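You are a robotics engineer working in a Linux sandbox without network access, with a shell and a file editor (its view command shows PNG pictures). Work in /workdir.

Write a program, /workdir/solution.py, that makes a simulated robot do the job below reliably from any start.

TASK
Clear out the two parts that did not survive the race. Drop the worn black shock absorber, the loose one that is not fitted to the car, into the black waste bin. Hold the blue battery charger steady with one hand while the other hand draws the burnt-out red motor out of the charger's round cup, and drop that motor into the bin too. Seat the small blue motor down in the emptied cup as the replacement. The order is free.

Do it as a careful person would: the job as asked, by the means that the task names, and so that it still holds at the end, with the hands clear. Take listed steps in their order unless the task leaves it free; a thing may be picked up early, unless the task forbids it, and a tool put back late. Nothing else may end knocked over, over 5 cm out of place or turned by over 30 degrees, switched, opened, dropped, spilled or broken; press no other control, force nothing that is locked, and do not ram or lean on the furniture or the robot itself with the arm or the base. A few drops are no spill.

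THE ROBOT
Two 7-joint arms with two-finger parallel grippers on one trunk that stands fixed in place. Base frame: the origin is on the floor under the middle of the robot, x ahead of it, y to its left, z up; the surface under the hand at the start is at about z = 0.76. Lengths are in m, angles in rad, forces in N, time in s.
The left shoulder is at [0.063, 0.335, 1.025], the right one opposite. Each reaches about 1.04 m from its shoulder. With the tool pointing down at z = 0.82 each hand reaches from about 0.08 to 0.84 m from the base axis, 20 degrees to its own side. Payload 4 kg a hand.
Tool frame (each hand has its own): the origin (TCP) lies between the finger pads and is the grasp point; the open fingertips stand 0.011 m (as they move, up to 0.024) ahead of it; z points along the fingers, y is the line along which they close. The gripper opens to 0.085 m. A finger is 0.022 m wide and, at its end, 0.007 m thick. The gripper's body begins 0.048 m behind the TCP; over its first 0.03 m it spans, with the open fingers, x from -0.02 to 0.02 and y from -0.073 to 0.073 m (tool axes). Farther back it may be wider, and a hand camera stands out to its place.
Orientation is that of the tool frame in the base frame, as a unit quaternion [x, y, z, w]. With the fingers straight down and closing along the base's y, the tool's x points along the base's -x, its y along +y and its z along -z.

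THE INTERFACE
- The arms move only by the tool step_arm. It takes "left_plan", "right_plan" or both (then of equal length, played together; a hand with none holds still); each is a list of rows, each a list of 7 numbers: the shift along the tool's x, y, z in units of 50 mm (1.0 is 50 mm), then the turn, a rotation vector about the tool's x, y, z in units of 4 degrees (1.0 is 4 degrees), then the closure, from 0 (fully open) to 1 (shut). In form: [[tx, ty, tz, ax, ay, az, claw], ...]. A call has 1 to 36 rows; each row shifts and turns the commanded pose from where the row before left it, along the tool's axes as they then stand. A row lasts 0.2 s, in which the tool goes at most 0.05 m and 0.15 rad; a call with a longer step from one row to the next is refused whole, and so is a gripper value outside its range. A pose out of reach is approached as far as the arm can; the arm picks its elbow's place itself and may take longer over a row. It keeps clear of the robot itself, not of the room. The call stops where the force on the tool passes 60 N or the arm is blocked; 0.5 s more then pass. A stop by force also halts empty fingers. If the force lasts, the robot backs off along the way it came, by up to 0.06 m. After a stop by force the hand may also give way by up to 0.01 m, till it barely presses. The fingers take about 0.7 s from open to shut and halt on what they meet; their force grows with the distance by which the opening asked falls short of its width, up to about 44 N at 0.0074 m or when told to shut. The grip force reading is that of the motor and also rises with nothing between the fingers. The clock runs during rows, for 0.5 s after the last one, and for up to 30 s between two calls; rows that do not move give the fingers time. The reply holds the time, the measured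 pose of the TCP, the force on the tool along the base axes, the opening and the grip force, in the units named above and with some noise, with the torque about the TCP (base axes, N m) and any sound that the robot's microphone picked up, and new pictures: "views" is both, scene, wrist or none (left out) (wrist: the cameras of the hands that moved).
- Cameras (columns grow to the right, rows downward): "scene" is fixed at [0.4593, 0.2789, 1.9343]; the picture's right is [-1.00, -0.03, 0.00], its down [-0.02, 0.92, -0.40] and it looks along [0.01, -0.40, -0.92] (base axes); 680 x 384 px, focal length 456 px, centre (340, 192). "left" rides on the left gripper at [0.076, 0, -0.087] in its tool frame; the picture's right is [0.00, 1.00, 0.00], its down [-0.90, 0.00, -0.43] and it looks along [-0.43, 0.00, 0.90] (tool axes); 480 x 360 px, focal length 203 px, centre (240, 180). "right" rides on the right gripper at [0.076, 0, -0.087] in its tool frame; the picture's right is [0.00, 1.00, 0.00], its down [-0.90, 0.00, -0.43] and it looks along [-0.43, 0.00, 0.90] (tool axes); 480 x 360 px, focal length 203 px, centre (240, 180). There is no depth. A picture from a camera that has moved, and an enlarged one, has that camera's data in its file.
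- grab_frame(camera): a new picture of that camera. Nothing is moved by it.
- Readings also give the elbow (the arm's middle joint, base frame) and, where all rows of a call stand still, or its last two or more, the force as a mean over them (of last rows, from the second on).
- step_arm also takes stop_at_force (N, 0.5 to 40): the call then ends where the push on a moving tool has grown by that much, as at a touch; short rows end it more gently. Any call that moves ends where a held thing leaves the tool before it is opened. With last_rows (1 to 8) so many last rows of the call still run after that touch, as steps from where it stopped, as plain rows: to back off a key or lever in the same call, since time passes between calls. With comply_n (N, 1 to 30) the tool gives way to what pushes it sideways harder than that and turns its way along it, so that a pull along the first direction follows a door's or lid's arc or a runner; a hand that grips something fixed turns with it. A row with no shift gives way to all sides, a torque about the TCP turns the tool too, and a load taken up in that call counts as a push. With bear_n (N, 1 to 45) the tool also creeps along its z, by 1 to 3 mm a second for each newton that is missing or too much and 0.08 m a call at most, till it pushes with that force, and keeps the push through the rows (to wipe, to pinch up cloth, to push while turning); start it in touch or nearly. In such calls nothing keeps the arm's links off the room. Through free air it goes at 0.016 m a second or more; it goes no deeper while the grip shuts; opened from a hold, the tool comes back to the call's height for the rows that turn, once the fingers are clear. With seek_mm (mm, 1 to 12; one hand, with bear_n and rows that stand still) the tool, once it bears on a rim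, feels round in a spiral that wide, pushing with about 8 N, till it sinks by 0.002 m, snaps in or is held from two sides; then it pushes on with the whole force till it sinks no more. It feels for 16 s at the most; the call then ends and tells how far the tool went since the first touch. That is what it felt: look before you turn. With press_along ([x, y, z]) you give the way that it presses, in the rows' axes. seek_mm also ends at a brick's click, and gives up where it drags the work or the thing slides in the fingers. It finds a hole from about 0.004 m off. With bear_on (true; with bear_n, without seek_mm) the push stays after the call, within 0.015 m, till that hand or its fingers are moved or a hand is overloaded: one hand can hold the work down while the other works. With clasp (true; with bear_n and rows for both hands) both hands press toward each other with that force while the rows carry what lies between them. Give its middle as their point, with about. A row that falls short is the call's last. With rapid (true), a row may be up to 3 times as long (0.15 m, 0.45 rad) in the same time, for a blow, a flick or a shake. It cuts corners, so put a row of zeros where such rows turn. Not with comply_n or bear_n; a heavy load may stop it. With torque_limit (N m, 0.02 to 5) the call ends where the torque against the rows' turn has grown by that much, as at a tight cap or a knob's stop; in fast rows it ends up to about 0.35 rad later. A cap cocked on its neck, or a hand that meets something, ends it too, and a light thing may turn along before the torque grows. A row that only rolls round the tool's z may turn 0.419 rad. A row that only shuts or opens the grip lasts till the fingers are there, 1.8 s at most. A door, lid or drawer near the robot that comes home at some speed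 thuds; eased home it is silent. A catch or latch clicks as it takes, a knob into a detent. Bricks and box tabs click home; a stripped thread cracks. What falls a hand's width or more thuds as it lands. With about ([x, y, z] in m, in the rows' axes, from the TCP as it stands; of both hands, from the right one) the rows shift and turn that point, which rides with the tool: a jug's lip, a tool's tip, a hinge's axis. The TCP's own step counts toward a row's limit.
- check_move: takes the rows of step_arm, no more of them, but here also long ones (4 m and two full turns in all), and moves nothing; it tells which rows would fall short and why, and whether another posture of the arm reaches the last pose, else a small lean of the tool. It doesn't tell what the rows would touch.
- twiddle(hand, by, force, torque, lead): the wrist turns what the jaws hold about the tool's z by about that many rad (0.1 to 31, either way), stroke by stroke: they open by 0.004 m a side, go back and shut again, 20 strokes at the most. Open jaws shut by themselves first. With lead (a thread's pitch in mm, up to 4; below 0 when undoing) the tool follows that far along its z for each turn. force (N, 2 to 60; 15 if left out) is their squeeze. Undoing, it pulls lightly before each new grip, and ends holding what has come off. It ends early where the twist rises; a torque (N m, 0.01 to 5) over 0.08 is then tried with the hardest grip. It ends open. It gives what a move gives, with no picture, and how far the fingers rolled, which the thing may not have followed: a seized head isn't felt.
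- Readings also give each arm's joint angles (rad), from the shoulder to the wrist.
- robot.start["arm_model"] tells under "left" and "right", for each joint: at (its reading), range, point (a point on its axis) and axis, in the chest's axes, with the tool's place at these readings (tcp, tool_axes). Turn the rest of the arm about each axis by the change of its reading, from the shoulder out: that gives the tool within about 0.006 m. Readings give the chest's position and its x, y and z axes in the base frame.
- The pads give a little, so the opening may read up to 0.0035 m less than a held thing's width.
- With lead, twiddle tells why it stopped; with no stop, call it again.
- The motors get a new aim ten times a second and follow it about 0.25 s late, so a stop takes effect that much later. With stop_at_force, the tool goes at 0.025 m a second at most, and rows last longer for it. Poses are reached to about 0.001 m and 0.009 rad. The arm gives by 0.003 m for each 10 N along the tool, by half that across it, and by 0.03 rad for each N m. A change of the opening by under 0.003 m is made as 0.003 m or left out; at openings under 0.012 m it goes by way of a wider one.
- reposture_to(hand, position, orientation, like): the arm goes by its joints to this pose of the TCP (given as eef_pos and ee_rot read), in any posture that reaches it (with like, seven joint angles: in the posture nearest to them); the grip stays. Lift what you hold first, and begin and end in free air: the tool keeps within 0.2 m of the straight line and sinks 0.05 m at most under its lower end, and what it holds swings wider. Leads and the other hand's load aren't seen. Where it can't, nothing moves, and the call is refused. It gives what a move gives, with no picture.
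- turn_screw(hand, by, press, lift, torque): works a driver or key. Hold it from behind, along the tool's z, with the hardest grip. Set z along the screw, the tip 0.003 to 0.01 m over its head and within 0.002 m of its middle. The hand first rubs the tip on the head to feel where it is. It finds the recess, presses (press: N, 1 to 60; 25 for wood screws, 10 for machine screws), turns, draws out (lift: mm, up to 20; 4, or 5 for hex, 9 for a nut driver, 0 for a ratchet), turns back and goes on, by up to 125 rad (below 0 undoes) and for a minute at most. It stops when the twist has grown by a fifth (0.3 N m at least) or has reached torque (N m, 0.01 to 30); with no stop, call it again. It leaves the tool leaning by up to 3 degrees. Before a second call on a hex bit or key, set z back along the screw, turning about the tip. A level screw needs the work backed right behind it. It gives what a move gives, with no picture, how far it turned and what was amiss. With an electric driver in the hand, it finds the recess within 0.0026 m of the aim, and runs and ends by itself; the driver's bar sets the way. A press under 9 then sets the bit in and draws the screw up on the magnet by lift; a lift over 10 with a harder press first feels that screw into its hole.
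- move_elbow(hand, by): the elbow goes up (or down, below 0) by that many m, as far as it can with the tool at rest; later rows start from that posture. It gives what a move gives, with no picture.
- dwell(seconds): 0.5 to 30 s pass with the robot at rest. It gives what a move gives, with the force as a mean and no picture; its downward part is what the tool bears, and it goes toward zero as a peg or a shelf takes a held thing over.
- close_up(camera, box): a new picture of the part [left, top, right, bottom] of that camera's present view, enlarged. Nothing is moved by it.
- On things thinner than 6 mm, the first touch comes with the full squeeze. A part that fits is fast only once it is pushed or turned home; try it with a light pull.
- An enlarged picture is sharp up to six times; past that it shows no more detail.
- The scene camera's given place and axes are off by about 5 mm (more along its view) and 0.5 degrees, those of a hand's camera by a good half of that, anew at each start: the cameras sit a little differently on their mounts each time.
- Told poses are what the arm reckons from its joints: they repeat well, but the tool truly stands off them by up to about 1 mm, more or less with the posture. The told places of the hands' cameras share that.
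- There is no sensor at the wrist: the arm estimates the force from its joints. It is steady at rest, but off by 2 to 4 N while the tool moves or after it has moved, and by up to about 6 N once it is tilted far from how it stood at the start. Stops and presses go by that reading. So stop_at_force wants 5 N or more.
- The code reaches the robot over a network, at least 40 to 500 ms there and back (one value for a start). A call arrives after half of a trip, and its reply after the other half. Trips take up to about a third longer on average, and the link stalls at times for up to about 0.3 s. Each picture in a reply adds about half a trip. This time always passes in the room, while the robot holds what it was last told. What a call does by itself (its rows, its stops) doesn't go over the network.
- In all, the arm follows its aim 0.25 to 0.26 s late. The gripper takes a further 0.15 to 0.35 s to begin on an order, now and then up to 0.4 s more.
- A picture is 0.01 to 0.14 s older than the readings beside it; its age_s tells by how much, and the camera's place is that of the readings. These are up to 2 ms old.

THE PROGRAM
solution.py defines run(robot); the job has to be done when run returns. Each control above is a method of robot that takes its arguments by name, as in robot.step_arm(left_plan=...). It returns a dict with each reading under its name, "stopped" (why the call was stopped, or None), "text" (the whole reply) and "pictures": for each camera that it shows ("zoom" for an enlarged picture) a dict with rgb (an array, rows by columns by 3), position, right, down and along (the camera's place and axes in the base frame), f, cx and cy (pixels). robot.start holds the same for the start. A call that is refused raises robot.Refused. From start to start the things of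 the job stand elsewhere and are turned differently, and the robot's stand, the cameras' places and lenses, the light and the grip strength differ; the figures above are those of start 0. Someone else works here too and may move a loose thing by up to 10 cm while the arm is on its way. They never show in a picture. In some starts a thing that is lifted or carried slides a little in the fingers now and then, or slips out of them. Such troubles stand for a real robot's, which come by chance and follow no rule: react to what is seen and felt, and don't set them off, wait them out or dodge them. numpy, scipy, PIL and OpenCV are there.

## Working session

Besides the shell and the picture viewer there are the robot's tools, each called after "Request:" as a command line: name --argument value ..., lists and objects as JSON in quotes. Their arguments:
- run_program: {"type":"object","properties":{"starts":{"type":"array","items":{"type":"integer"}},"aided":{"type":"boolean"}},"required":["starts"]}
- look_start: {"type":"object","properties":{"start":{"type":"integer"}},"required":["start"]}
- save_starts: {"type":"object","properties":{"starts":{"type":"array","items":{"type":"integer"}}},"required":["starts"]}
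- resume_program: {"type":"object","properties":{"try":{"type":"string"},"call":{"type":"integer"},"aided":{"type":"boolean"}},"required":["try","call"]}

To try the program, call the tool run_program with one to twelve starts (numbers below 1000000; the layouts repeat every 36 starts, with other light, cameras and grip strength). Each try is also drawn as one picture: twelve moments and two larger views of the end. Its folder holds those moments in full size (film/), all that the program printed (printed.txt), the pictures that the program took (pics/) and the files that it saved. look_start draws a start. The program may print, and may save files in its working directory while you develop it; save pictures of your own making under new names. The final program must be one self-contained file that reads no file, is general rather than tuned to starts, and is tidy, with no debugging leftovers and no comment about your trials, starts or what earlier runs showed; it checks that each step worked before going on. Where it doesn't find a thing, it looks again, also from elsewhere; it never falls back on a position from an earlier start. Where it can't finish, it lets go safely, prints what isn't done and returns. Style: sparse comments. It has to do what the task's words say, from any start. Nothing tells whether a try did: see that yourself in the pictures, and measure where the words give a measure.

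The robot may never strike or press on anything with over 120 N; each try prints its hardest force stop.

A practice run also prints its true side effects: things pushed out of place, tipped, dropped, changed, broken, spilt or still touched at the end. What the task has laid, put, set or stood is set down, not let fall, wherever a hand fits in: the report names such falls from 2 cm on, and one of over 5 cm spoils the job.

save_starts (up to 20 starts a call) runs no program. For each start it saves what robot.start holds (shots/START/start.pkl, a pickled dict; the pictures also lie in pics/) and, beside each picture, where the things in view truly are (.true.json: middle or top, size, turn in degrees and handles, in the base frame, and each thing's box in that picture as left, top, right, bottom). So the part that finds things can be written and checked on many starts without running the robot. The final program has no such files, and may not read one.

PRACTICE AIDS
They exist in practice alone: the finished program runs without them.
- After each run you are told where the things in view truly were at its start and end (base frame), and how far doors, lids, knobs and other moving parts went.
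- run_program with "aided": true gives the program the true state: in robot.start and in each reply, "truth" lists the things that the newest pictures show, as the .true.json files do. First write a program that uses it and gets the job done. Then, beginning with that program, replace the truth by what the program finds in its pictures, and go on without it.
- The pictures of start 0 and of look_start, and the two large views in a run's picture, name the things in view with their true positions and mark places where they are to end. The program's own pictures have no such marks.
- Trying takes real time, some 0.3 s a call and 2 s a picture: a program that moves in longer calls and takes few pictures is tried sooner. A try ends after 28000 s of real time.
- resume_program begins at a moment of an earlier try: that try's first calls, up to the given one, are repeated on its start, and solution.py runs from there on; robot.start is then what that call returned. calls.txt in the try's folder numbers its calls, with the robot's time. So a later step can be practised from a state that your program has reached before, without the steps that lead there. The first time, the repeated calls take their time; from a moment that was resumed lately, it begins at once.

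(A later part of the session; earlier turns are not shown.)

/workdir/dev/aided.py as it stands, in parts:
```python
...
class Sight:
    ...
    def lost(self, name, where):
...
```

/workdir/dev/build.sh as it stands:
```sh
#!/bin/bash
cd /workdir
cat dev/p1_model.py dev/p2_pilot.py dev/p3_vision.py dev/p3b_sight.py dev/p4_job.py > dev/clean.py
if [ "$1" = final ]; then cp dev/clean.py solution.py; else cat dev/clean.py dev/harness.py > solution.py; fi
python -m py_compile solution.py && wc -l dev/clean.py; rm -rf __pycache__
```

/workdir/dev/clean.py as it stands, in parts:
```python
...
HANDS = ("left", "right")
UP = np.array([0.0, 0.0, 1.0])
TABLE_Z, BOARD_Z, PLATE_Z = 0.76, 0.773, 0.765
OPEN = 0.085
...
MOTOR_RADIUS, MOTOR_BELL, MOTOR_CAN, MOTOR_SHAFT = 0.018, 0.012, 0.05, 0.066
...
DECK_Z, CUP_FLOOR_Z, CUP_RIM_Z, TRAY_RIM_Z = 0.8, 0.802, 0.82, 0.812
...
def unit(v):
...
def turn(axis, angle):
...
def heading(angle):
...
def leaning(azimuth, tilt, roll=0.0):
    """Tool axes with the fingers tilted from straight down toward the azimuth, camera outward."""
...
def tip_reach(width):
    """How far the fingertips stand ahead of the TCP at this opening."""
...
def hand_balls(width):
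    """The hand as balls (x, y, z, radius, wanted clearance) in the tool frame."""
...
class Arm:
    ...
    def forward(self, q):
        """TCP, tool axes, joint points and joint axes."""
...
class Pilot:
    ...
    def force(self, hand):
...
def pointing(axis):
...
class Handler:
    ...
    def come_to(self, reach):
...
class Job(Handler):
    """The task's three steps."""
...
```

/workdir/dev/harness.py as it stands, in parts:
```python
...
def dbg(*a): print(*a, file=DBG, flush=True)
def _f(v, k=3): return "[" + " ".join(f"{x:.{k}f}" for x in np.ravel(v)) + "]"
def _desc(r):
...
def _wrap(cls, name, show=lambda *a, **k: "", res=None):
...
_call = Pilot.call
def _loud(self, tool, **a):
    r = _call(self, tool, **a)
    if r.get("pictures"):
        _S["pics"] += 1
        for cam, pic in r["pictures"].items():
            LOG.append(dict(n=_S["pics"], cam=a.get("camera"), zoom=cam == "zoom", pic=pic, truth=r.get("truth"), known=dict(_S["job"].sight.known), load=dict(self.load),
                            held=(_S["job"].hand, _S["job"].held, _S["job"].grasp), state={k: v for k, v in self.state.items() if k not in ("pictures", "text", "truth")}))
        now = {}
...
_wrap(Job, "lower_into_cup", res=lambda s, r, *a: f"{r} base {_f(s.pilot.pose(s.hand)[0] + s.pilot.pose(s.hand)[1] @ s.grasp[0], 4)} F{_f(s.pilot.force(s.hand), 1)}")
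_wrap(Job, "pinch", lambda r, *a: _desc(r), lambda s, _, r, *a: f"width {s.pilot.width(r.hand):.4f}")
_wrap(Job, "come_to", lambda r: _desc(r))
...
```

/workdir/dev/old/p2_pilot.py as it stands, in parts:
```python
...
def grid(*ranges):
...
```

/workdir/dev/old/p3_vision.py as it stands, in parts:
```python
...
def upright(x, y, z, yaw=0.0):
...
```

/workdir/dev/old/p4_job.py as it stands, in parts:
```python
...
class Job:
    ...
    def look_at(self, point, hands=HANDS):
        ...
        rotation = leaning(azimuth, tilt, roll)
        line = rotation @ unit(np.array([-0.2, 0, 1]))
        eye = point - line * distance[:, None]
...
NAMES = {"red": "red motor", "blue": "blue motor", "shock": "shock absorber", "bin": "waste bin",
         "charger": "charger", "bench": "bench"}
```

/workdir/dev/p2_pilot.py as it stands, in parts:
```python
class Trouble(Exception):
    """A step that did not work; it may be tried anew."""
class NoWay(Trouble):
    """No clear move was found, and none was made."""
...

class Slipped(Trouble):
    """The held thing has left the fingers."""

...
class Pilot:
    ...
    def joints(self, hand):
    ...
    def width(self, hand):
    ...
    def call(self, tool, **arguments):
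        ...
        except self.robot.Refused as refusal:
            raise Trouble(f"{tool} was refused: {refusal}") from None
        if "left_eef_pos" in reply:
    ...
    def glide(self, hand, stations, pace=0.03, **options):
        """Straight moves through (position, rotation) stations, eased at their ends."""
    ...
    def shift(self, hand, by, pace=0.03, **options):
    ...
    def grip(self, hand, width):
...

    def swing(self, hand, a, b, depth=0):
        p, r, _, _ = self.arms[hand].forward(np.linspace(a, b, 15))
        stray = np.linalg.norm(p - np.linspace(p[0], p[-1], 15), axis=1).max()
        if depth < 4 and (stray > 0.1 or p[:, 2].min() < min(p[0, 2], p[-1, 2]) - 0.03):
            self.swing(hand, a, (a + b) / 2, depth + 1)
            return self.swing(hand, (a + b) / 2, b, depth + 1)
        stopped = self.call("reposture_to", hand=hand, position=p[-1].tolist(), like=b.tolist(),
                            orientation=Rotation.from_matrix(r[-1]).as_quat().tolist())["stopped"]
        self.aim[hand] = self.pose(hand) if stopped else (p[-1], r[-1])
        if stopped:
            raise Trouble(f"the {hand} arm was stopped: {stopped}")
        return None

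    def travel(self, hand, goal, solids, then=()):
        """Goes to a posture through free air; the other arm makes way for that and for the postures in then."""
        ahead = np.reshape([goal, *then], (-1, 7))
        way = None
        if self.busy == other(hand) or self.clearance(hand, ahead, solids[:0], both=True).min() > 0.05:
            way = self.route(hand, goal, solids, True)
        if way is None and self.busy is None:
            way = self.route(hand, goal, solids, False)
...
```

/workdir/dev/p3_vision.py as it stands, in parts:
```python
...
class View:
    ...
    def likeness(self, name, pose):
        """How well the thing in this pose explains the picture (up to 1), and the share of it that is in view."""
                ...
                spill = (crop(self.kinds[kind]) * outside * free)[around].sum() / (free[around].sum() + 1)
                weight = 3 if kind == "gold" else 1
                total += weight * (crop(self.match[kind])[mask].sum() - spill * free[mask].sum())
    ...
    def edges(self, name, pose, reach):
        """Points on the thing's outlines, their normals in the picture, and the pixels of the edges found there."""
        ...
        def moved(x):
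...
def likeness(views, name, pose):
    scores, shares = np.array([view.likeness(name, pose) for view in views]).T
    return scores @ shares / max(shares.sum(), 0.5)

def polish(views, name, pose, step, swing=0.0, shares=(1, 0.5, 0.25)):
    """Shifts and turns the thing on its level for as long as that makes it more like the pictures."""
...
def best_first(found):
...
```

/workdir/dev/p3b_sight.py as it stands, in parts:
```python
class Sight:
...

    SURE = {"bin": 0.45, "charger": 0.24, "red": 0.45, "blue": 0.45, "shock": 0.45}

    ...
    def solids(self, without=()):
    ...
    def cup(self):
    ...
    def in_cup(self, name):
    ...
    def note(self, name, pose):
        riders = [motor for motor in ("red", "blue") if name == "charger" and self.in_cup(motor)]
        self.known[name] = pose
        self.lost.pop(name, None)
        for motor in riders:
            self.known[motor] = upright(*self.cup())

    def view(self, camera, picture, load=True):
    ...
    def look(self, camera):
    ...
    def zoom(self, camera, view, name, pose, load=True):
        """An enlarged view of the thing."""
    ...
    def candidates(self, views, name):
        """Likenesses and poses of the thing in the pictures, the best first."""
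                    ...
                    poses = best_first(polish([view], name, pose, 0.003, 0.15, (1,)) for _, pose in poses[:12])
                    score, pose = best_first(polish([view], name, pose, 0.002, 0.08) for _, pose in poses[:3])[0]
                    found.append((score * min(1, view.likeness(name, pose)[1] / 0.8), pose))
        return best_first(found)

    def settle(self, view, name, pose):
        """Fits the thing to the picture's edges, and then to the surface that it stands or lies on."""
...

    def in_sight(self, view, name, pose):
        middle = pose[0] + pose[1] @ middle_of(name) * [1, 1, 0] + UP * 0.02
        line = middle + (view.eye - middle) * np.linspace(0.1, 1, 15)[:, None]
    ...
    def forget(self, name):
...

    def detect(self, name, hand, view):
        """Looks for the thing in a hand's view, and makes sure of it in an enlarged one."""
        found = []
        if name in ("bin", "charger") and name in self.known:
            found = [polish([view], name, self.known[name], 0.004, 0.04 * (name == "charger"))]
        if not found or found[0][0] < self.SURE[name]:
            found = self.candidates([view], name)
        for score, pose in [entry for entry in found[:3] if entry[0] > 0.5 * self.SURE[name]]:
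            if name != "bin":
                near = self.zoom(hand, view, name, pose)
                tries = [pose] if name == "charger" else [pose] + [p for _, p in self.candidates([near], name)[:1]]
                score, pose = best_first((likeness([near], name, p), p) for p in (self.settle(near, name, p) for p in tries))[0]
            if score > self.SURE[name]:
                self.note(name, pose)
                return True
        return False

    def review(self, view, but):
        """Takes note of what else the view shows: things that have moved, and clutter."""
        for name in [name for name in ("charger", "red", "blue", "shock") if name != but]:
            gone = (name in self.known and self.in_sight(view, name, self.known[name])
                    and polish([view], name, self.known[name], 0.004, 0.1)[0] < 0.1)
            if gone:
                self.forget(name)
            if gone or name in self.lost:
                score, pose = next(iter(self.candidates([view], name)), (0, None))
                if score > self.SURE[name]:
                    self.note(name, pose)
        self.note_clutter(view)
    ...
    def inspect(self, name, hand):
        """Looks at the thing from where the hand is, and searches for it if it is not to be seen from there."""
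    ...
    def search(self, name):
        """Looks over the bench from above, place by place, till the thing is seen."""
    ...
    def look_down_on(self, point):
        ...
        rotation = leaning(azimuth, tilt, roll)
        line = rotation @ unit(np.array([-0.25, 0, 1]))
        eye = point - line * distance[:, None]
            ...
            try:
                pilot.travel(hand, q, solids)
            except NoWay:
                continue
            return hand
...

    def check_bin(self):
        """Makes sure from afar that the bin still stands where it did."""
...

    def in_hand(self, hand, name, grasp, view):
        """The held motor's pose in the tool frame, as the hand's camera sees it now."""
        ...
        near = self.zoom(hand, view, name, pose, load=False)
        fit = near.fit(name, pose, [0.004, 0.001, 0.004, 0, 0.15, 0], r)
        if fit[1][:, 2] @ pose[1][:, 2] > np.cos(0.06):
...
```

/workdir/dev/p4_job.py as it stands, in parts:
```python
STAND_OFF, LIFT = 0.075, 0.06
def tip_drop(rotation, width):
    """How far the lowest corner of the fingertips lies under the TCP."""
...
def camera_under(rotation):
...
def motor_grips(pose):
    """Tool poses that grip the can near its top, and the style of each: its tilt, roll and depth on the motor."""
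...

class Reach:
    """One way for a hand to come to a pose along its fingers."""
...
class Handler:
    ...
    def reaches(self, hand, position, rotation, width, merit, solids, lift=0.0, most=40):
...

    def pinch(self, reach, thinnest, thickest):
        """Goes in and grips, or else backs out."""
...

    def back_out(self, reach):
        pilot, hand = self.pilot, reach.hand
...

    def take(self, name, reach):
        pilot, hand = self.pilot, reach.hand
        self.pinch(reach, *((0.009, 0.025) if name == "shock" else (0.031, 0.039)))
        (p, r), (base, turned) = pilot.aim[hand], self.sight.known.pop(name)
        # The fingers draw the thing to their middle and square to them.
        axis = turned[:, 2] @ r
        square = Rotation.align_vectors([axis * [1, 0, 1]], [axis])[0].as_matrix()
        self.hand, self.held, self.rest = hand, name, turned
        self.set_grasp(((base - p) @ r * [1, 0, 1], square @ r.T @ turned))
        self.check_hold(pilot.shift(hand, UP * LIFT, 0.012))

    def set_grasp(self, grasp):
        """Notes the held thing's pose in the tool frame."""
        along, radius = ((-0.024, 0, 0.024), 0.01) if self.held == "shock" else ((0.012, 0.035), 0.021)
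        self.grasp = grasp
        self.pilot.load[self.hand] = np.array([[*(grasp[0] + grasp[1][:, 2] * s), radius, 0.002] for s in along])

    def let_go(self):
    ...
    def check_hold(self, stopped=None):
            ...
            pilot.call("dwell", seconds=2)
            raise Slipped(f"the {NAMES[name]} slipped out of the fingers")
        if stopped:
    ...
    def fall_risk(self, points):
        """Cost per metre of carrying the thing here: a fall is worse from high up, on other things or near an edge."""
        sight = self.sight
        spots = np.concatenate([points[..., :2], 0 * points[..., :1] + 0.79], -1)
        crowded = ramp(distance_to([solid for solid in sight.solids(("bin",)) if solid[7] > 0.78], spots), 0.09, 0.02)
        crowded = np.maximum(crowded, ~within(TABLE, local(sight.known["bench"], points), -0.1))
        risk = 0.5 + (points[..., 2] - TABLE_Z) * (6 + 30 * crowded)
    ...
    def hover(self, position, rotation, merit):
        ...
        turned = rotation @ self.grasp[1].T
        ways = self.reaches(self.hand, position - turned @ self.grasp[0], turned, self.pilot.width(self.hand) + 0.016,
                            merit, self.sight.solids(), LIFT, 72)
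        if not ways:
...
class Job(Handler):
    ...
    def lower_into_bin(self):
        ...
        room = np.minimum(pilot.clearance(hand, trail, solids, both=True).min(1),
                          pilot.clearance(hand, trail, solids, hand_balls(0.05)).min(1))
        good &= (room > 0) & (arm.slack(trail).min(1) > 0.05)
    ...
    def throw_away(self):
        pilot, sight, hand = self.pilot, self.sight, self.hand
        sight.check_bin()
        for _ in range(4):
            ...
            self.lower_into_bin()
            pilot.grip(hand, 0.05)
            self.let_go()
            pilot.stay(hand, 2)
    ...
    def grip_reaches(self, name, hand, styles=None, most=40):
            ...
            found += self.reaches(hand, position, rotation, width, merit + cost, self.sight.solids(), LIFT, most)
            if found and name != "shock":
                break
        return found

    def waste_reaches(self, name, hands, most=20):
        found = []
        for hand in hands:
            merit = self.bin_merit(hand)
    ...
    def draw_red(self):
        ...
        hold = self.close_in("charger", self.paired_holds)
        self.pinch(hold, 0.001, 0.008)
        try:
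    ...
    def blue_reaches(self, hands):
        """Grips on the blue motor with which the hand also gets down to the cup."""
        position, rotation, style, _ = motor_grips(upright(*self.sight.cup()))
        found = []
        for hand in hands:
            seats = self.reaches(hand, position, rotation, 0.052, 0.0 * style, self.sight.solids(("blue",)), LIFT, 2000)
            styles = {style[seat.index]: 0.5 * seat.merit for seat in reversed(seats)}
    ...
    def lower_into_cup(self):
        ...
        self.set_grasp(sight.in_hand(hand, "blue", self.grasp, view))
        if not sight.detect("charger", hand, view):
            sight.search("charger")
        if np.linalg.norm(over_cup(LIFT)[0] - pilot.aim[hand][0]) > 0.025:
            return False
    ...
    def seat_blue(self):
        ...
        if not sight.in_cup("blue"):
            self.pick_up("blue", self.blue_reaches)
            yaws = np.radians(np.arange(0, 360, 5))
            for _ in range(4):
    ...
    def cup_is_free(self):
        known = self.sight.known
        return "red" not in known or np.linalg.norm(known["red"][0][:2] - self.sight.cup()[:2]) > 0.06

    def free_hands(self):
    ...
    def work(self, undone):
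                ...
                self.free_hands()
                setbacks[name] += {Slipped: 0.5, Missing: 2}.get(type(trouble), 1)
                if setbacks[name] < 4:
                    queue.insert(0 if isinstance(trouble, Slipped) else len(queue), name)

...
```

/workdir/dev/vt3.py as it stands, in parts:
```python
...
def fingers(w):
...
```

View /workdir/v/a.png

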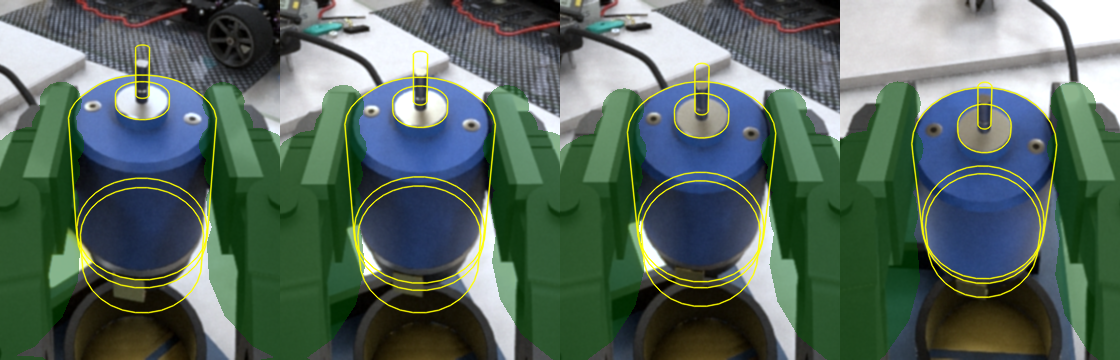

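```bash
cd /workdir && python - <<'EOF'
def edit(p,pairs):
    s=open(p).read()
    for a,b in pairs:
        if isinstance(a,tuple):
            i=s.index(a[0]); j=s.index(a[1],i) if a[1] else len(s); s=s[:i]+b+s[j:]
        else:
            assert s.count(a)==1,(s.count(a),a); s=s.replace(a,b)
    open(p,'w').write(s)
open('dev/ed.py','w').write('''def edit(p,pairs):
    p='/workdir/dev/'+p; s=open(p).read()
    for a,b in pairs:
        if isinstance(a,tuple):
            i=s.index(a[0]); j=s.index(a[1],i) if a[1] else len(s); s=s[:i]+b+s[j:]
        else:
            assert s.count(a)==1,(s.count(a),a); s=s.replace(a,b)
    open(p,'w').write(s)
''')
edit('dev/p2_pilot.py',[
('''class Slipped(Trouble):
    """The held thing has left the fingers."""''','''class Upset(Trouble):
    """The thing was moved, or has slipped out of the fingers."""'''),
('''            raise Trouble(f"{tool} was refused: {refusal}") from None''','''            raise NoWay(f"{tool} was refused: {refusal}") from None'''),
(("    def swing(","    def travel("),'''    def swing(self, hand, a, b, depth=0):
        """Goes from posture a to b by the joints, in halves where that is too wide a move for one call."""
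        p, r, _, _ = self.arms[hand].forward(np.linspace(a, b, 15))
        stray = np.linalg.norm(p - np.linspace(p[0], p[-1], 15), axis=1).max()
        if depth == 4 or (stray < 0.1 and p[:, 2].min() > min(p[0, 2], p[-1, 2]) - 0.03):
            try:
                stopped = self.call("reposture_to", hand=hand, position=p[-1].tolist(), like=b.tolist(),
                                    orientation=Rotation.from_matrix(r[-1]).as_quat().tolist())["stopped"]
            except NoWay:
                if depth == 4:
                    raise
            else:
                self.aim[hand] = self.pose(hand) if stopped else (p[-1], r[-1])
                if stopped:
                    raise Trouble(f"the {hand} arm was stopped: {stopped}")
                return
        self.swing(hand, a, (a + b) / 2, depth + 1)
        self.swing(hand, (a + b) / 2, b, depth + 1)

'''),
])
edit('dev/p3_vision.py',[
('''weight = 3 if kind == "gold" else 1''','''weight = {"gold": 3, "dim": 0.4}.get(kind, 1)'''),
('''    return scores @ shares / max(shares.sum(), 0.5)''','''    return scores @ shares / max(shares.sum(), 0.5 if name in ("bin", "charger") else 0.9)'''),
])
edit('dev/p3b_sight.py',[
('''                    score, pose = best_first(polish([view], name, pose, 0.002, 0.08) for _, pose in poses[:3])[0]
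                    found.append((score * min(1, view.likeness(name, pose)[1] / 0.8), pose))
''','''                    found.append(best_first(polish([view], name, pose, 0.002, 0.08) for _, pose in poses[:3])[0])
'''),
(("    def detect(","    def review("),'''    def detect(self, name, hand, view):
        """Looks for the thing in a hand's view, first where it was, and makes sure of it in an enlarged view."""
        def guesses():
            if name in self.known:
                yield self.near_known(view, name)
            yield from self.candidates([view], name)[:3]

        for score, pose in guesses():
            if name != "bin" and score > 0.5 * self.SURE[name]:
                near = self.zoom(hand, view, name, pose)
                tries = [pose] if name == "charger" else [pose] + [p for _, p in self.candidates([near], name)[:1]]
                tries = [self.settle(near, name, p) for p in tries]
                score, pose = best_first((likeness([near], name, p), p) for p in tries)[0]
            if score > self.SURE[name]:
                self.note(name, pose)
                return True
        return False

    def near_known(self, view, name):
        return polish([view], name, self.known[name], 0.004, 0.0 if name == "bin" else 0.05)

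    def has_moved(self, name, hand):
        view = self.look(hand)
        score, pose = self.near_known(view, name)
        return view.likeness(name, self.known[name])[1] > 0.4 and (
            score < 0.3 * self.SURE[name] or np.linalg.norm(pose[0] - self.known[name][0]) > 0.012)

'''),
('''            gone = (name in self.known and self.in_sight(view, name, self.known[name])
                    and polish([view], name, self.known[name], 0.004, 0.1)[0] < 0.1)
''','''            gone = name in self.known and self.in_sight(view, name) and self.near_known(view, name)[0] < 0.1
'''),
('''    def in_sight(self, view, name, pose):
''','''    def in_sight(self, view, name):
        pose = self.known[name]
'''),
('''        riders = [motor for motor in ("red", "blue") if name == "charger" and self.in_cup(motor)]
        self.known[name] = pose
        self.lost.pop(name, None)
        for motor in riders:
            self.known[motor] = upright(*self.cup())
''','''        riders = [motor for motor in ("red", "blue") if name == "charger" and self.in_cup(motor)]
        self.known[name] = pose
        self.lost.pop(name, None)
        for motor in riders:
            self.known[motor] = upright(*self.cup())
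'''),
('''        line = rotation @ unit(np.array([-0.25, 0, 1]))''','''        line = rotation @ unit(np.array([-0.2, 0, 1]))'''),
('''            try:
                pilot.travel(hand, q, solids)
''','''            try:
                if pilot.claw[hand] < 1:
                    pilot.grip(hand, 0)
                pilot.travel(hand, q, solids)
'''),
(("        fit = near.fit(name, pose, [0.004, 0.001, 0.004, 0, 0.15, 0], r)",None),'''        fits = []
        for tilt in (None, -0.4, -0.2, 0.0, 0.2, 0.4):
            swing = turn(r[:, 1], tilt or 0.0)
            fit = near.fit(name, (p + swing @ (pose[0] - p), swing @ pose[1]),
                           [0.005, 0.001, 0.005, 0, 0 if tilt is None else 0.2, 0], r)
            support = near.likeness(name, fit)[0] + 0.2 * np.log(1 + len(near.edges(name, fit, 2)[0]))
            fits.append((support + 0.05 * (tilt is None), fit))
        fit = best_first(fits)[0][1]
        return ((fit[0] - p) @ r, r.T @ fit[1]) if near.likeness(name, fit)[0] > 0.3 else grasp
'''),
])
edit('dev/p4_job.py',[
('''class Reach:''','''def end_grips(name, pose):
    """Tool poses that grip a lying thing by its two ends, and the merit of each."""
    axis = pose[1][:, 2]
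    middle, depth = (pose[0], 0.003) if name == "shock" else (pose[0] + axis * MOTOR_SHAFT / 2, 0.01)
    tilt, roll, aside = grid(np.radians(np.arange(-70, 71, 5)), [0, np.pi], [-0.007, -0.003, 0.003, 0.007])
    across = np.arctan2(axis[1], axis[0]) + np.pi / 2
    rotation = leaning(across + 0 * tilt, tilt, roll)
    position = middle + heading(across) * aside[:, None] - rotation[:, :, 2] * (tip_reach(0.06) - 0.005)
    position[:, 2] = middle[2] - depth + tip_drop(rotation, 0.06)
    return position, rotation, -2 - np.abs(tilt) - 50 * np.abs(aside) - 0.3 * camera_under(rotation)


class Reach:'''),
(("    def pinch(","    def back_out("),'''    def pinch(self, name, reach, thinnest, thickest):
        """Goes in, watching that the thing stays where it is, and grips; or else backs out."""
        pilot, hand = self.pilot, reach.hand
        for way_left in (0.04, 0.0):
            goal = reach.position - reach.rotation[:, 2] * way_left
            if self.sight.has_moved(name, hand):
                pilot.glide(hand, [(reach.ready, reach.rotation)])
                self.sight.inspect(name, hand)
                raise Upset(f"the {NAMES[name]} was moved")
            pilot.glide(hand, [(goal, reach.rotation)], 0.02, stop_at_force=9)
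            if np.linalg.norm(pilot.pose(hand)[0] - goal) > 0.005:
                break
        else:
            if thinnest < pilot.grip(hand, 0) < thickest:
                return
        self.failed.append(reach)
        self.back_out(reach)
        raise Trouble(f"the grip missed the {NAMES[name]}")

'''),
(("    def take(","    def set_grasp("),'''    def take(self, name, reach):
        pilot, hand = self.pilot, reach.hand
        by_ends = abs(reach.rotation[:, 1] @ self.sight.known[name][1][:, 2]) > 0.9
        self.pinch(name, reach, *((0.035, 0.07) if by_ends else (0.009, 0.025) if name == "shock" else (0.031, 0.039)))
        (p, r), (base, turned) = pilot.aim[hand], self.sight.known.pop(name)
        base, turned = (base - p) @ r, r.T @ turned
        if not by_ends:
            # The fingers draw the thing to their middle and square to them.
            base[1], turned = 0, Rotation.align_vectors([turned[:, 2] * [1, 0, 1]], [turned[:, 2]])[0].as_matrix() @ turned
        self.hand, self.held, self.rest = hand, name, r @ turned
        self.set_grasp((base, turned))
        self.check_hold(pilot.shift(hand, UP * LIFT, 0.012))

    def opening(self):
        return min(max(self.pilot.width(self.hand) + 0.016, 0.04), OPEN)

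'''),
('''raise Slipped(f"the''','''raise Upset(f"the'''),
('''        ways = self.reaches(self.hand, position - turned @ self.grasp[0], turned, self.pilot.width(self.hand) + 0.016,
                            merit, self.sight.solids(), LIFT, 72)''','''        ways = self.reaches(self.hand, position - turned @ self.grasp[0], turned, self.opening(), merit,
                            self.sight.solids(), LIFT, 72)'''),
('''solids, hand_balls(0.05)).min(1))''','''solids, hand_balls(self.opening())).min(1))'''),
('''            pilot.grip(hand, 0.05)
''','''            pilot.grip(hand, self.opening())
'''),
('''            if found and name != "shock":
                break
        return found
''','''            if found and name != "shock":
                break
        if not found and styles is None and abs(pose[1][2, 2]) < 0.2:
            position, rotation, merit = end_grips(name, pose)
            found = self.reaches(hand, position, rotation, OPEN, merit, self.sight.solids(), LIFT, most)
        return found
'''),
('''self.pinch(hold, 0.001, 0.008)''','''self.pinch("charger", hold, 0.001, 0.008)'''),
('''        position, rotation, style, _ = motor_grips(upright(*self.sight.cup()))
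''','''        position, rotation, style, merit = motor_grips(upright(*self.sight.cup()))
        merit -= 3 * np.maximum(np.arccos(np.clip(-rotation[:, 2, 2], -1, 1)) - 0.6, 0)
'''),
('''0.052, 0.0 * style, self''','''0.052, merit, self'''),
('''        if not sight.detect("charger", hand, view):
            sight.search("charger")
        if np''','''        if view.likeness("charger", sight.known["charger"])[1] < 0.25 or not sight.detect("charger", hand, view):
            sight.check_from_afar("charger")
        if np'''),
('''        sight.check_bin()''','''        sight.check_from_afar("bin")'''),
('''                setbacks[name] += {Slipped: 0.5, Missing: 2}.get(type(trouble), 1)
                if setbacks[name] < 4:
                    queue.insert(0 if isinstance(trouble, Slipped) else len(queue), name)''','''                if isinstance(trouble, NoWay) and not sight.in_cup(name):
                    sight.forget(name)
                setbacks[name] += {Upset: 0.5, Missing: 2}.get(type(trouble), 1)
                if setbacks[name] < 4:
                    queue.insert(0 if isinstance(trouble, Upset) else len(queue), name)'''),
('''        known = self.sight.known
        return "red" not in known or np.linalg.norm(known["red"][0][:2] - self.sight.cup()[:2]) > 0.06
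''','''        sight = self.sight
        place = sight.known["red"][0] if "red" in sight.known else sight.lost.get("red")
        return place is None or np.linalg.norm((place - sight.cup())[:2]) > 0.06
'''),
])
edit('dev/p3b_sight.py',[
(("    def check_bin(","    def in_hand("),'''    def check_from_afar(self, name):
        """Follows the bin or the charger in the scene camera, if it has been moved."""
        view = self.look("scene")
        here, _ = polish([view], name, self.known[name], 0.004, shares=(1,))
        score, pose = self.candidates([view], name)[0]
        if (view.likeness(name, self.known[name])[1] > 0.4 and score > max(here + 0.15, 1.3 * self.SURE[name])
                and 0.02 < np.linalg.norm(pose[0] - self.known[name][0]) < 0.13):
            self.note(name, pose)

'''),
])
edit('dev/harness.py',[
('''_wrap(Job, "pinch", lambda r, *a: _desc(r), lambda s, _, r, *a: f"width''','''_wrap(Job, "pinch", lambda n, r, *a: _desc(r), lambda s, _, n, r, *a: f"width'''),
('''    r = _call(self, tool, **a)
''','''    try:
        r = _call(self, tool, **a)
    except NoWay as e:
        dbg("REFUSED", e, {k: _f(v) for k, v in a.items() if k in ("position", "like")}, [_f(self.joints(h)) for h in HANDS])
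        raise
'''),
])
EOF
dev/build.sh; python dev/q2.py '01[01]'; python dev/q4.py | head -7
```

```text
1700 dev/clean.py
FALSE 011_start12:12 shock 0 0.31 [-0.015 -0.261] [0.31 1.  ]
FALSE 011_start3:23 shock 0 0.31 [-0.065 -0.252] [0.31 1.  ]
AXIS 011_start4:6 red 0.65 [-0.78 -0.63  0.  ] [0. 0. 1.] [0.71 0.83]
FALSE 011_start4:10 shock 0 0.33 [-0.18  -0.089] [0.33 1.  ]
FALSE 011_start4:20 shock 0 0.34 [-0.046 -0.239] [0.34 1.  ]
shock 14 [0.43 0.44 0.47 0.47 0.52 0.54 0.55 0.57 0.6  0.61 0.62 0.62 0.67 0.7 ]
red 19 [0.65 0.65 0.68 0.68 0.71 0.74 0.77 0.78 0.78 0.79 0.81 0.83 0.85 0.85
 0.87 0.88 0.89 0.89 0.9 ]
blue 34 [0.   0.09 0.2  0.21 0.21 0.21 0.25 0.37 0.46 0.53 0.58 0.58 0.59 0.59
 0.59 0.6  0.62 0.65 0.68 0.68 0.69 0.71 0.71 0.74 0.75 0.75 0.76 0.76
 0.8  0.8  0.83 0.84 0.84 0.86]
010_start0 0.51 [np.float32(0.73)]
011_start3 0.64 [np.float32(0.68)]
011_start4 0.64 [np.float32(0.7)]
011_start12 0.52 [np.float32(0.68)]
011_start13 0.43 [np.float32(0.5)]
011_start14 0.59 [np.float32(0.61)]
false 0.15956841
```

```bash
cd /workdir/dev && python - <<'EOF'
from ed import edit
edit('p3b_sight.py',[
('''                tries = [pose] if name == "charger" else [pose] + [p for _, p in self.candidates([near], name)[:1]]
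                tries = [self.settle(near, name, p) for p in tries]
                score, pose = best_first((likeness([near], name, p), p) for p in tries)[0]
''','''                tries = [(0, pose)] + ([] if name == "charger" else self.candidates([near], name)[:1])
                fits = [(rough, self.settle(near, name, guess)) for rough, guess in tries]
                fits = [(likeness([near], name, fit), rough, fit) for rough, fit in fits]
                score, pose = max(max(fit[:2]) for fit in fits), best_first(fits)[0][2]
'''),
('"shock": 0.45}','"shock": 0.42}'),
])
edit('p4_job.py',[
('''            self.pick_up("blue", self.blue_reaches)
''','''            if sight.known["blue"][1][2, 2] < 0.9:
                sight.search("charger")  # a sideways grip hides the cup from the hand's camera later on
            self.pick_up("blue", self.blue_reaches)
'''),
])
EOF
./build.sh
```

```text
1703 dev/clean.py
```

Request:
run_program --starts '[3,4,11,13,15]' --aided true

```text
start 3: the program ran to its end; ended at 182 s after 112 calls; force stops 0; side effects: none; picture: runs/013_start3/film.png
truly, at the start (base frame, m): shock absorber middle [0.834, -0.178, 0.781], turned -90.0 degrees; waste bin middle [0.277, -0.16, 0.895], turned 97.0 degrees; battery charger middle [0.579, 0.053, 0.79], turned -103.0 degrees; electric motor middle [0.545, 0.004, 0.829], turned -103.0 degrees; electric motor middle [0.811, 0.057, 0.8], turned -14.0 degrees; charger motor cup top [0.545, 0.004, 0.802], turned -103.0 degrees
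truly, at the end (base frame, m): waste bin middle [0.276, -0.162, 0.895], turned 97.0 degrees; battery charger middle [0.579, 0.053, 0.79], turned -103.0 degrees; electric motor middle [0.545, 0.004, 0.829], turned -18.0 degrees; charger motor cup top [0.545, 0.004, 0.802], turned -103.0 degrees; motor shaft middle [0.545, 0.004, 0.836], turned to -0.0 degrees (shut 0.0, open 360.0); charger mode dial middle [0.537, 0.109, 0.81], turned to 0.0 degrees (shut 0.0, open 120.0); upper washers drawer middle [0.93, 0.219, 1.008], slid to 0.0 (shut 0.0, open 0.125); charger start key middle [0.524, 0.061, 0.802], slid to -0.0 (shut 0.0, open 0.002); upper wheel nuts drawer middle [0.93, 0.316, 1.008], slid to 0.0 (shut 0.0, open 0.125); battery charger cord middle [0.713, -0.062, 0.794]; front right car wheel middle [0.656, -0.277, 0.793], turned to -0.0 degrees (shut 0.0, open 360.0); lower washers drawer middle [0.93, 0.219, 0.935], slid to 0.0 (shut 0.0, open 0.125); sponge middle [0.59, 0.28, 0.776]
truly, parts that move: motor shaft turns from 0 (shut) to 360 (open) degrees: 0 at the start, 0 to 1 on the way, -0 at the end; lower washers drawer slides from 0 (shut) to 125 (open) mm: 0 at the start, 0 to 0 on the way, 0 at the end; upper washers drawer slides from 0 (shut) to 125 (open) mm: 0 at the start, 0 to 0 on the way, 0 at the end; upper bearings drawer slides from 0 (shut) to 125 (open) mm: 0 at the start, 0 to 0 on the way, 0 at the end; lower bearings drawer slides from 0 (shut) to 125 (open) mm: 0 at the start, 0 to 0 on the way, 0 at the end; front right car wheel turns from 0 (shut) to 360 (open) degrees: -0 at the start, -0 to -0 on the way, -0 at the end; front suspension arm turns from 0 (shut) to 6 (open) degrees: -0 at the start, -0 to -0 on the way, -0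 at the end; front suspension arm turns from 0 (shut) to 6 (open) degrees: -0 at the start, -0 to -0 on the way, -0 at the end
Done: the shock absorber and the red motor are in the bin, and the blue motor is in the cup.

start 4: the program ran to its end; ended at 153 s after 89 calls; force stops 0; side effects: none; picture: runs/013_start4/film.png
truly, at the start (base frame, m): shock absorber middle [0.884, -0.078, 0.781], turned -90.0 degrees; waste bin middle [0.354, -0.206, 0.895], turned 104.0 degrees; battery charger middle [0.685, 0.027, 0.79], turned 9.0 degrees; electric motor middle [0.743, 0.014, 0.829], turned 9.0 degrees; electric motor middle [0.99, 0.169, 0.8], turned -31.0 degrees; charger motor cup top [0.743, 0.014, 0.802], turned 9.0 degrees
truly, at the end (base frame, m): shock absorber middle [0.288, -0.26, 0.772], turned 139.0 degrees; waste bin middle [0.354, -0.207, 0.895], turned 105.0 degrees; battery charger middle [0.685, 0.027, 0.79], turned 9.0 degrees; electric motor middle [0.36, -0.273, 0.793], turned 21.0 degrees; electric motor middle [0.744, 0.014, 0.829], turned -41.0 degrees; motor shaft middle [0.744, 0.014, 0.836], turned to -0.0 degrees (shut 0.0, open 360.0); charger mode dial middle [0.649, -0.034, 0.81], turned to 0.0 degrees (shut 0.0, open 120.0); charger start key middle [0.699, -0.027, 0.802], slid to -0.0 (shut 0.0, open 0.002)
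truly, parts that move: motor shaft turns from 0 (shut) to 360 (open) degrees: 0 at the start, 0 to 0 on the way, 0 at the end; motor shaft turns from 0 (shut) to 360 (open) degrees: -0 at the start, -0 to -0 on the way, -0 at the end; charger start key slides from 0 (shut) to 2 (open) mm: -0 at the start, -0 to -0 on the way, -0 at the end; front right car wheel turns from 0 (shut) to 360 (open) degrees: -0 at the start, -0 to -0 on the way, -0 at the end; right steering hub turns from -18 (shut) to 18 (open) degrees: -0 at the start, -0 to -0 on the way, -0 at the end; rear right car wheel turns from 0 (shut) to 360 (open) degrees: -0 at the start, -0 to -0 on the way, -0 at the end; charger mode dial turns from 0 (shut) to 120 (open) degrees: 0 at the start, 0 to 0 on the way, 0 at the end; motor shaft turns from 0 (shut) to 360 (open) degrees: 0 at the start, 0 to 0 on the way, -0 at the end
Done: the shock absorber and the red motor are in the bin, and the blue motor is in the cup.

start 11: the program ran to its end; ended at 153 s after 93 calls; force stops 0; side effects: none; picture: runs/013_start11/film.png
truly, at the start (base frame, m): shock absorber middle [0.884, -0.078, 0.781], turned -90.0 degrees; waste bin middle [0.393, -0.214, 0.895], turned 35.0 degrees; battery charger middle [0.593, 0.116, 0.79], turned -50.0 degrees; electric motor middle [0.611, 0.06, 0.829], turned -50.0 degrees; electric motor middle [0.86, 0.194, 0.8], turned -19.0 degrees; charger motor cup top [0.611, 0.06, 0.802], turned -50.0 degrees; charger mode dial middle [0.523, 0.116, 0.81], turned to 0.0 degrees (shut 0.0, open 120.0)
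truly, at the end (base frame, m): shock absorber middle [0.373, -0.25, 0.772], turned -127.0 degrees; waste bin middle [0.393, -0.214, 0.895], turned 35.0 degrees; battery charger middle [0.593, 0.116, 0.79], turned -50.0 degrees; electric motor middle [0.352, -0.223, 0.791], turned -75.0 degrees; electric motor middle [0.612, 0.06, 0.829], turned -29.0 degrees; charger motor cup top [0.611, 0.06, 0.802], turned -50.0 degrees; motor shaft middle [0.612, 0.06, 0.836], turned to 0.0 degrees (shut 0.0, open 360.0); charger mode dial middle [0.523, 0.116, 0.81], turned to 0.0 degrees (shut 0.0, open 120.0); charger start key middle [0.554, 0.077, 0.802], slid to -0.0 (shut 0.0, open 0.002); front right car wheel middle [0.706, -0.177, 0.793], turned to -0.0 degrees (shut 0.0, open 360.0); right steering hub middle [0.709, -0.193, 0.792], turned to -0.0 degrees (shut -18.0, open 18.0); front suspension arm middle [0.701, -0.212, 0.782], turned to -0.0 degrees (shut 0.0, open 6.0)
truly, parts that move: charger mode dial turns from 0 (shut) to 120 (open) degrees: 0 at the start, 0 to 0 on the way, 0 at the end; lower washers drawer slides from 0 (shut) to 125 (open) mm: 0 at the start, 0 to 0 on the way, 0 at the end; upper washers drawer slides from 0 (shut) to 125 (open) mm: 0 at the start, 0 to 0 on the way, 0 at the end; upper bearings drawer slides from 0 (shut) to 125 (open) mm: 0 at the start, 0 to 0 on the way, 0 at the end; lower bearings drawer slides from 0 (shut) to 125 (open) mm: 0 at the start, 0 to 0 on the way, 0 at the end; lower wheel nuts drawer slides from 0 (shut) to 125 (open) mm: 0 at the start, 0 to 0 on the way, 0 at the end; motor shaft turns from 0 (shut) to 360 (open) degrees: -0 at the start, -0 to -0 on the way, 0 at the end; rear right car wheel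 turns from 0 (shut) to 360 (open) degrees: -0 at the start, -0 to -0 on the way, -0 at the end
Done: the shock absorber and the red motor are in the bin, and the blue motor is in the cup.

start 13: the program ran to its end; ended at 144 s after 88 calls; force stops 0; side effects: none; picture: runs/013_start13/film.png
truly, at the start (base frame, m): shock absorber middle [0.834, -0.128, 0.781], turned -90.0 degrees; waste bin middle [0.329, -0.308, 0.895], turned 93.0 degrees; battery charger middle [0.595, 0.059, 0.79], turned -124.0 degrees; electric motor middle [0.546, 0.026, 0.829], turned -124.0 degrees; electric motor middle [0.854, 0.147, 0.8], turned 147.0 degrees; charger motor cup top [0.546, 0.026, 0.802], turned -124.0 degrees
truly, at the end (base frame, m): waste bin middle [0.329, -0.308, 0.895], turned 93.0 degrees; battery charger middle [0.595, 0.059, 0.79], turned -124.0 degrees; electric motor middle [0.547, 0.027, 0.829], turned 147.0 degrees; charger motor cup top [0.546, 0.026, 0.802], turned -124.0 degrees; motor shaft middle [0.547, 0.027, 0.836], turned to -0.0 degrees (shut 0.0, open 360.0); charger mode dial middle [0.576, 0.127, 0.81], turned to 0.0 degrees (shut 0.0, open 120.0); charger start key middle [0.547, 0.086, 0.802], slid to -0.0 (shut 0.0, open 0.002); upper washers drawer middle [0.93, 0.269, 1.008], slid to 0.0 (shut 0.0, open 0.125); front right car wheel middle [0.656, -0.227, 0.793], turned to -0.0 degrees (shut 0.0, open 360.0); battery charger cord middle [0.71, -0.034, 0.795]; front suspension arm middle [0.651, -0.262, 0.782], turned to -0.0 degrees (shut 0.0, open 6.0); lower washers drawer middle [0.93, 0.269, 0.935], slid to 0.0 (shut 0.0, open 0.125); upper wheel nuts drawer middle [0.93, 0.366, 1.008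], slid to 0.0 (shut 0.0, open 0.125)
truly, parts that move: motor shaft turns from 0 (shut) to 360 (open) degrees: 0 at the start, 0 to 0.7 on the way, -0 at the end; front left car wheel turns from 0 (shut) to 360 (open) degrees: -0 at the start, -0 to -0 on the way, -0 at the end; left steering hub turns from -18 (shut) to 18 (open) degrees: -0 at the start, -0 to -0 on the way, -0 at the end; front suspension arm turns from 0 (shut) to 6 (open) degrees: -0 at the start, -0 to -0 on the way, -0 at the end; front suspension arm turns from 0 (shut) to 6 (open) degrees: -0 at the start, -0 to -0 on the way, -0 at the end; front suspension arm turns from 0 (shut) to 6 (open) degrees: -0 at the start, -0 to -0 on the way, -0 at the end; right steering hub turns from -18 (shut) to 18 (open) degrees: -0 at the start, -0 to -0 on the way, -0 at the end; front right car wheel turns from 0 (shut) to 360 (open) degrees: -0 at the start, -0 to -0 on the way, -0 at the end
Done: the shock absorber and the red motor are in the bin, and the blue motor is in the cup.

start 15: the program ran to its end; ended at 244 s after 125 calls; force stops 0; side effects: none; picture: runs/013_start15/film.png
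truly, at the start (base frame, m): shock absorber middle [0.783, -0.101, 0.769], turned 3.0 degrees; waste bin middle [0.408, -0.281, 0.895], turned 65.0 degrees; battery charger middle [0.508, 0.066, 0.79], turned -38.0 degrees; electric motor middle [0.537, 0.014, 0.829], turned -38.0 degrees; electric motor middle [0.919, 0.164, 0.8], turned -56.0 degrees; charger motor cup top [0.537, 0.014, 0.802], turned -38.0 degrees; charger mode dial middle [0.439, 0.052, 0.81], turned to 0.0 degrees (shut 0.0, open 120.0); charger start key middle [0.478, 0.02, 0.802], slid to -0.0 (shut 0.0, open 0.002)
truly, at the end (base frame, m): shock absorber middle [0.794, -0.101, 0.768], turned 10.0 degrees; waste bin middle [0.408, -0.282, 0.895], turned 65.0 degrees; battery charger middle [0.508, 0.066, 0.79], turned -38.0 degrees; electric motor middle [0.537, 0.015, 0.829], turned -54.0 degrees; charger motor cup top [0.537, 0.015, 0.802], turned -38.0 degrees; spray bottle trigger middle [0.835, -0.522, 0.985], turned to -0.0 degrees (shut 0.0, open 20.0)
truly, parts that move: charger mode dial turns from 0 (shut) to 120 (open) degrees: 0 at the start, 0 to 0 on the way, 0 at the end; charger start key slides from 0 (shut) to 2 (open) mm: -0 at the start, -0 to -0 on the way, -0 at the end; motor shaft turns from 0 (shut) to 360 (open) degrees: -0 at the start, -2.6 to -0 on the way, -0 at the end; front right car wheel turns from 0 (shut) to 360 (open) degrees: -0 at the start, -0 to -0 on the way, 0 at the end; right steering hub turns from -18 (shut) to 18 (open) degrees: -0 at the start, -0 to -0 on the way, -0 at the end; front suspension arm turns from 0 (shut) to 6 (open) degrees: -0 at the start, -0 to -0 on the way, -0 at the end; front left car wheel turns from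 0 (shut) to 360 (open) degrees: 0 at the start, 0 to 0 on the way, 0 at the end; motor shaft turns from 0 (shut) to 360 (open) degrees: 0 at the start, 0 to 0 on the way, 0 at the end
Not done: the shock absorber is not in the bin (the grip missed the shock absorber).
```

```bash
cd /workdir; cat > dev/brief.sh <<'EOF'
#!/bin/bash
for d in "$@"; do echo "== $d"; grep -E '!!|NOT SEEN|REFUSED|forget|put_down|seek|spiral|-> False|end t|Traceback' $d/dbg.txt | cut -c1-150; done
EOF
chmod +x dev/brief.sh; dev/brief.sh runs/013_start{3,4,11,13}; grep -A28 -m1 "discard shock" runs/013_start15/dbg.txt | cut -c1-170; grep -E "pinch|!!|# step|width" runs/013_start15/dbg.txt | tail -14| cut -c1-150; python dev/rl.py 013_start15 6 7 9
```

```text
== runs/013_start3
 NOT SEEN blue pic5
  !! Upset the blue motor slipped out of the fingers
end t 181.9 cpu 41
== runs/013_start4
end t 153.3 cpu 23
== runs/013_start11
 NOT SEEN blue pic4
end t 153.2 cpu 29
== runs/013_start13
end t 144.3 cpu 31
discard shock t=13
 pick_up shock t=13
  close_in shock t=13
   come_to r [0.771 -0.108 0.788] az45 t30 w56 m-2.0 t=13
   = shock pic7 [0.783 -0.100 0.768] ax[1.00 -0.03 -0.00] err[-0.4 1.4 -1.0] true yaw3 tilt55
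   come_to r [0.772 -0.106 0.788] az43 t30 w56 m-1.7 t=23
  pinch r [0.772 -0.106 0.788] az43 t30 w56 m-1.7 t=26
   !! Trouble the grip missed the shock absorber
discard red t=38
 draw_red  t=38
  close_in charger t=38
   come_to l [0.475 0.143 0.827] az-127 t5v w22 m6.3 t=38
   = charger pic11 [0.507 0.064 0.800] yaw-38 err[-1.1 -2.0] true yaw-38 tilt0
   come_to l [0.474 0.141 0.827] az-128 t5v w22 m6.6 t=50
  pinch l [0.474 0.141 0.827] az-128 t5v w22 m6.6 t=53
   -> width 0.0042
  close_in red t=62
   come_to r [0.536 0.009 0.851] az80 t20 w60 m1.6 t=62
   = red pic15 [0.537 0.015 0.827] ax[0.00 0.00 1.00] err[-0.4 0.4 -2.0] true yaw-38 tilt0
   come_to r [0.536 0.012 0.849] az80 t20 w60 m1.6 t=69
  pinch r [0.536 0.012 0.849] az80 t20 w60 m1.6 t=72
   -> width 0.0357
  # step_arm 85.0 ['stopped in row 2 (left hand): the held thing left the tool; the commanded pose is now the measured one']
 throw_away  t=87
  carry  t=87
   -> [0.410 -0.280 1.100] tilt 0
  = bin pic19 [0.405 -0.284 0.760] yaw0 err[-3.0 -3.0] true yaw65 tilt0
  lower_into_bin  t=93
   -> [0.405 -0.304 0.850]
   -> width 0.0042
  pinch r [0.536 0.012 0.849] az80 t20 w60 m1.6 t=72
   -> width 0.0357
  # step_arm 85.0 ['stopped in row 2 (left hand): the held thing left the tool; the commanded pose is now the measured one']
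  pinch l [0.916 0.165 0.821] az10 t35 w60 m2.2 t=123
   -> width 0.0357
  # step_arm 141.8 ["stopped in row 3 (left hand): the force on the tool changed by as much as was asked; the commanded pose now lies on the row's lin
  # step_arm 147.2 ['the left tool went since the first touch: [0.0024, 0.0017, -0.0165]', 'stopped in row 4 (left hand): it sank and bears again, or 
  pinch r [0.773 -0.108 0.792] az38 t10v w56 m-0.7 t=172
   !! Trouble the grip missed the shock absorber
  pinch r [0.790 -0.103 0.797] az3 t20 w46 m-0.4 t=201
   !! Trouble the grip missed the shock absorber
  pinch l [0.778 -0.101 0.797] az-2 t30 w46 m-0.8 t=230
   !! Trouble the grip missed the shock absorber
```

View /workdir/v/rl.png

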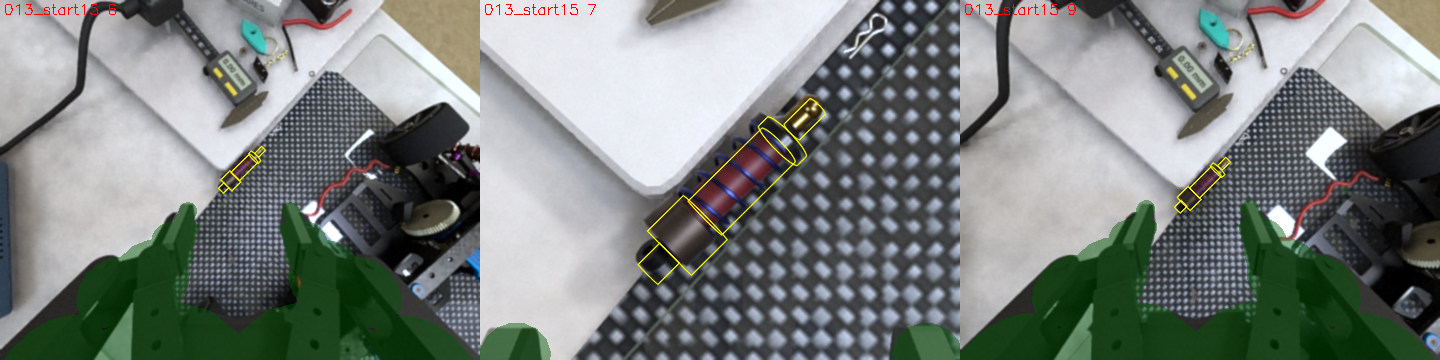

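```bash
cd /workdir && head -3 runs/013_start15/dbg.txt | cut -c1-100; head -14 runs/013_start15/calls.txt | tr '\n' ';'; cat dev/clean.py > solution.py && cat >> solution.py <<'EOF'

def run(robot):
    job = Job(robot); pilot, sight = job.pilot, job.sight
    sight.known = {"bench": upright(0.895, 0.077, TABLE_Z), "bin": upright(0.408, -0.281, TABLE_Z), "charger": upright(0.508, 0.066, DECK_Z, np.radians(-38))}
    pose = (np.array([0.783, -0.101, 0.768]), pointing(heading(np.radians(1.0))))
    position, rotation, merit = end_grips("shock", pose)
    ok = position[:, 1] + rotation[:, 1, 2] * 0.014 < -0.107
    found = [r for h in HANDS for r in job.reaches(h, position[ok], rotation[ok], 0.08, merit[ok], sight.solids(), LIFT)]
    print([(r.hand, r.rotation[:, 2].round(2), round(r.merit, 1)) for r in found[:3]], len(found))
    reach = max(found, key=lambda r: r.merit); h = reach.hand
    job.come_to(reach)
    def tell(tag):
        r = pilot.call("grab_frame", camera=h)
        print(tag, pilot.pose(h)[0].round(4), pilot.width(h), pilot.force(h), [(t["centre"], t["yaw"], t["tilt"]) for t in r["truth"] if t["name"] == "shock absorber"])
    print(pilot.glide(h, [(reach.position, reach.rotation)], 0.02, stop_at_force=9)); tell("in")
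    pilot.grip(h, 0); tell("shut")
    pilot.shift(h, UP * 0.06, 0.012); tell("up")
    pilot.shift(h, UP * 0.1); pilot.call("dwell", seconds=10); tell("up")
EOF
```

```text
orient  t=0
 -> bench [0.892 0.072 0.760] 0 [0.410 -0.280 0.760] yaw0 err[2.0 1.0] true yaw65 tilt0 [0.510 0.067
search blue t=0
1 0.1 s grab_frame;2 0.6 s grab_frame;3 1.3 s grab_frame;4 7.5 s step_arm;5 12.7 s reposture_to;6 13.1 s grab_frame;7 13.6 s close_up;8 16.5 s step_arm;9 22.1 s reposture_to;10 23.1 s step_arm;11 23.4 s grab_frame;12 23.9 s close_up;13 25.6 s step_arm;14 25.9 s grab_frame;
```

Request:
resume_program --try "013_start15" --call 3 --aided true

```text
start 15: the program crashed; ended at 2 s after 0 calls; force stops 0; side effects: none; picture: runs/014_start15/film.png
truly, at the start (base frame, m): shock absorber middle [0.783, -0.101, 0.769], turned 3.0 degrees; waste bin middle [0.408, -0.281, 0.895], turned 65.0 degrees; battery charger middle [0.508, 0.066, 0.79], turned -38.0 degrees; electric motor middle [0.537, 0.014, 0.829], turned -38.0 degrees; electric motor middle [0.919, 0.164, 0.8], turned -56.0 degrees; charger motor cup top [0.537, 0.014, 0.802], turned -38.0 degrees; charger mode dial middle [0.439, 0.052, 0.81], turned to 0.0 degrees (shut 0.0, open 120.0); charger start key middle [0.478, 0.02, 0.802], slid to -0.0 (shut 0.0, open 0.002)
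truly, at the end (base frame, m): shock absorber middle [0.783, -0.101, 0.769], turned 3.0 degrees; waste bin middle [0.408, -0.281, 0.895], turned 65.0 degrees; battery charger middle [0.508, 0.066, 0.79], turned -38.0 degrees; electric motor middle [0.537, 0.014, 0.829], turned -38.0 degrees; electric motor middle [0.919, 0.164, 0.8], turned -56.0 degrees; charger motor cup top [0.537, 0.014, 0.802], turned -38.0 degrees; charger mode dial middle [0.439, 0.052, 0.81], turned to 0.0 degrees (shut 0.0, open 120.0); charger start key middle [0.478, 0.02, 0.802], slid to -0.0 (shut 0.0, open 0.002)
truly, parts that move: charger mode dial turns from 0 (shut) to 120 (open) degrees: 0 at the start, 0 to 0 on the way, 0 at the end; charger start key slides from 0 (shut) to 2 (open) mm: -0 at the start, -0 to -0 on the way, -0 at the end
[] 0
Traceback (most recent call last):
  File "solution.py", line 1713, in run
    reach = max(found, key=lambda r: r.merit); h = reach.hand
ValueError: max() iterable argument is empty
```

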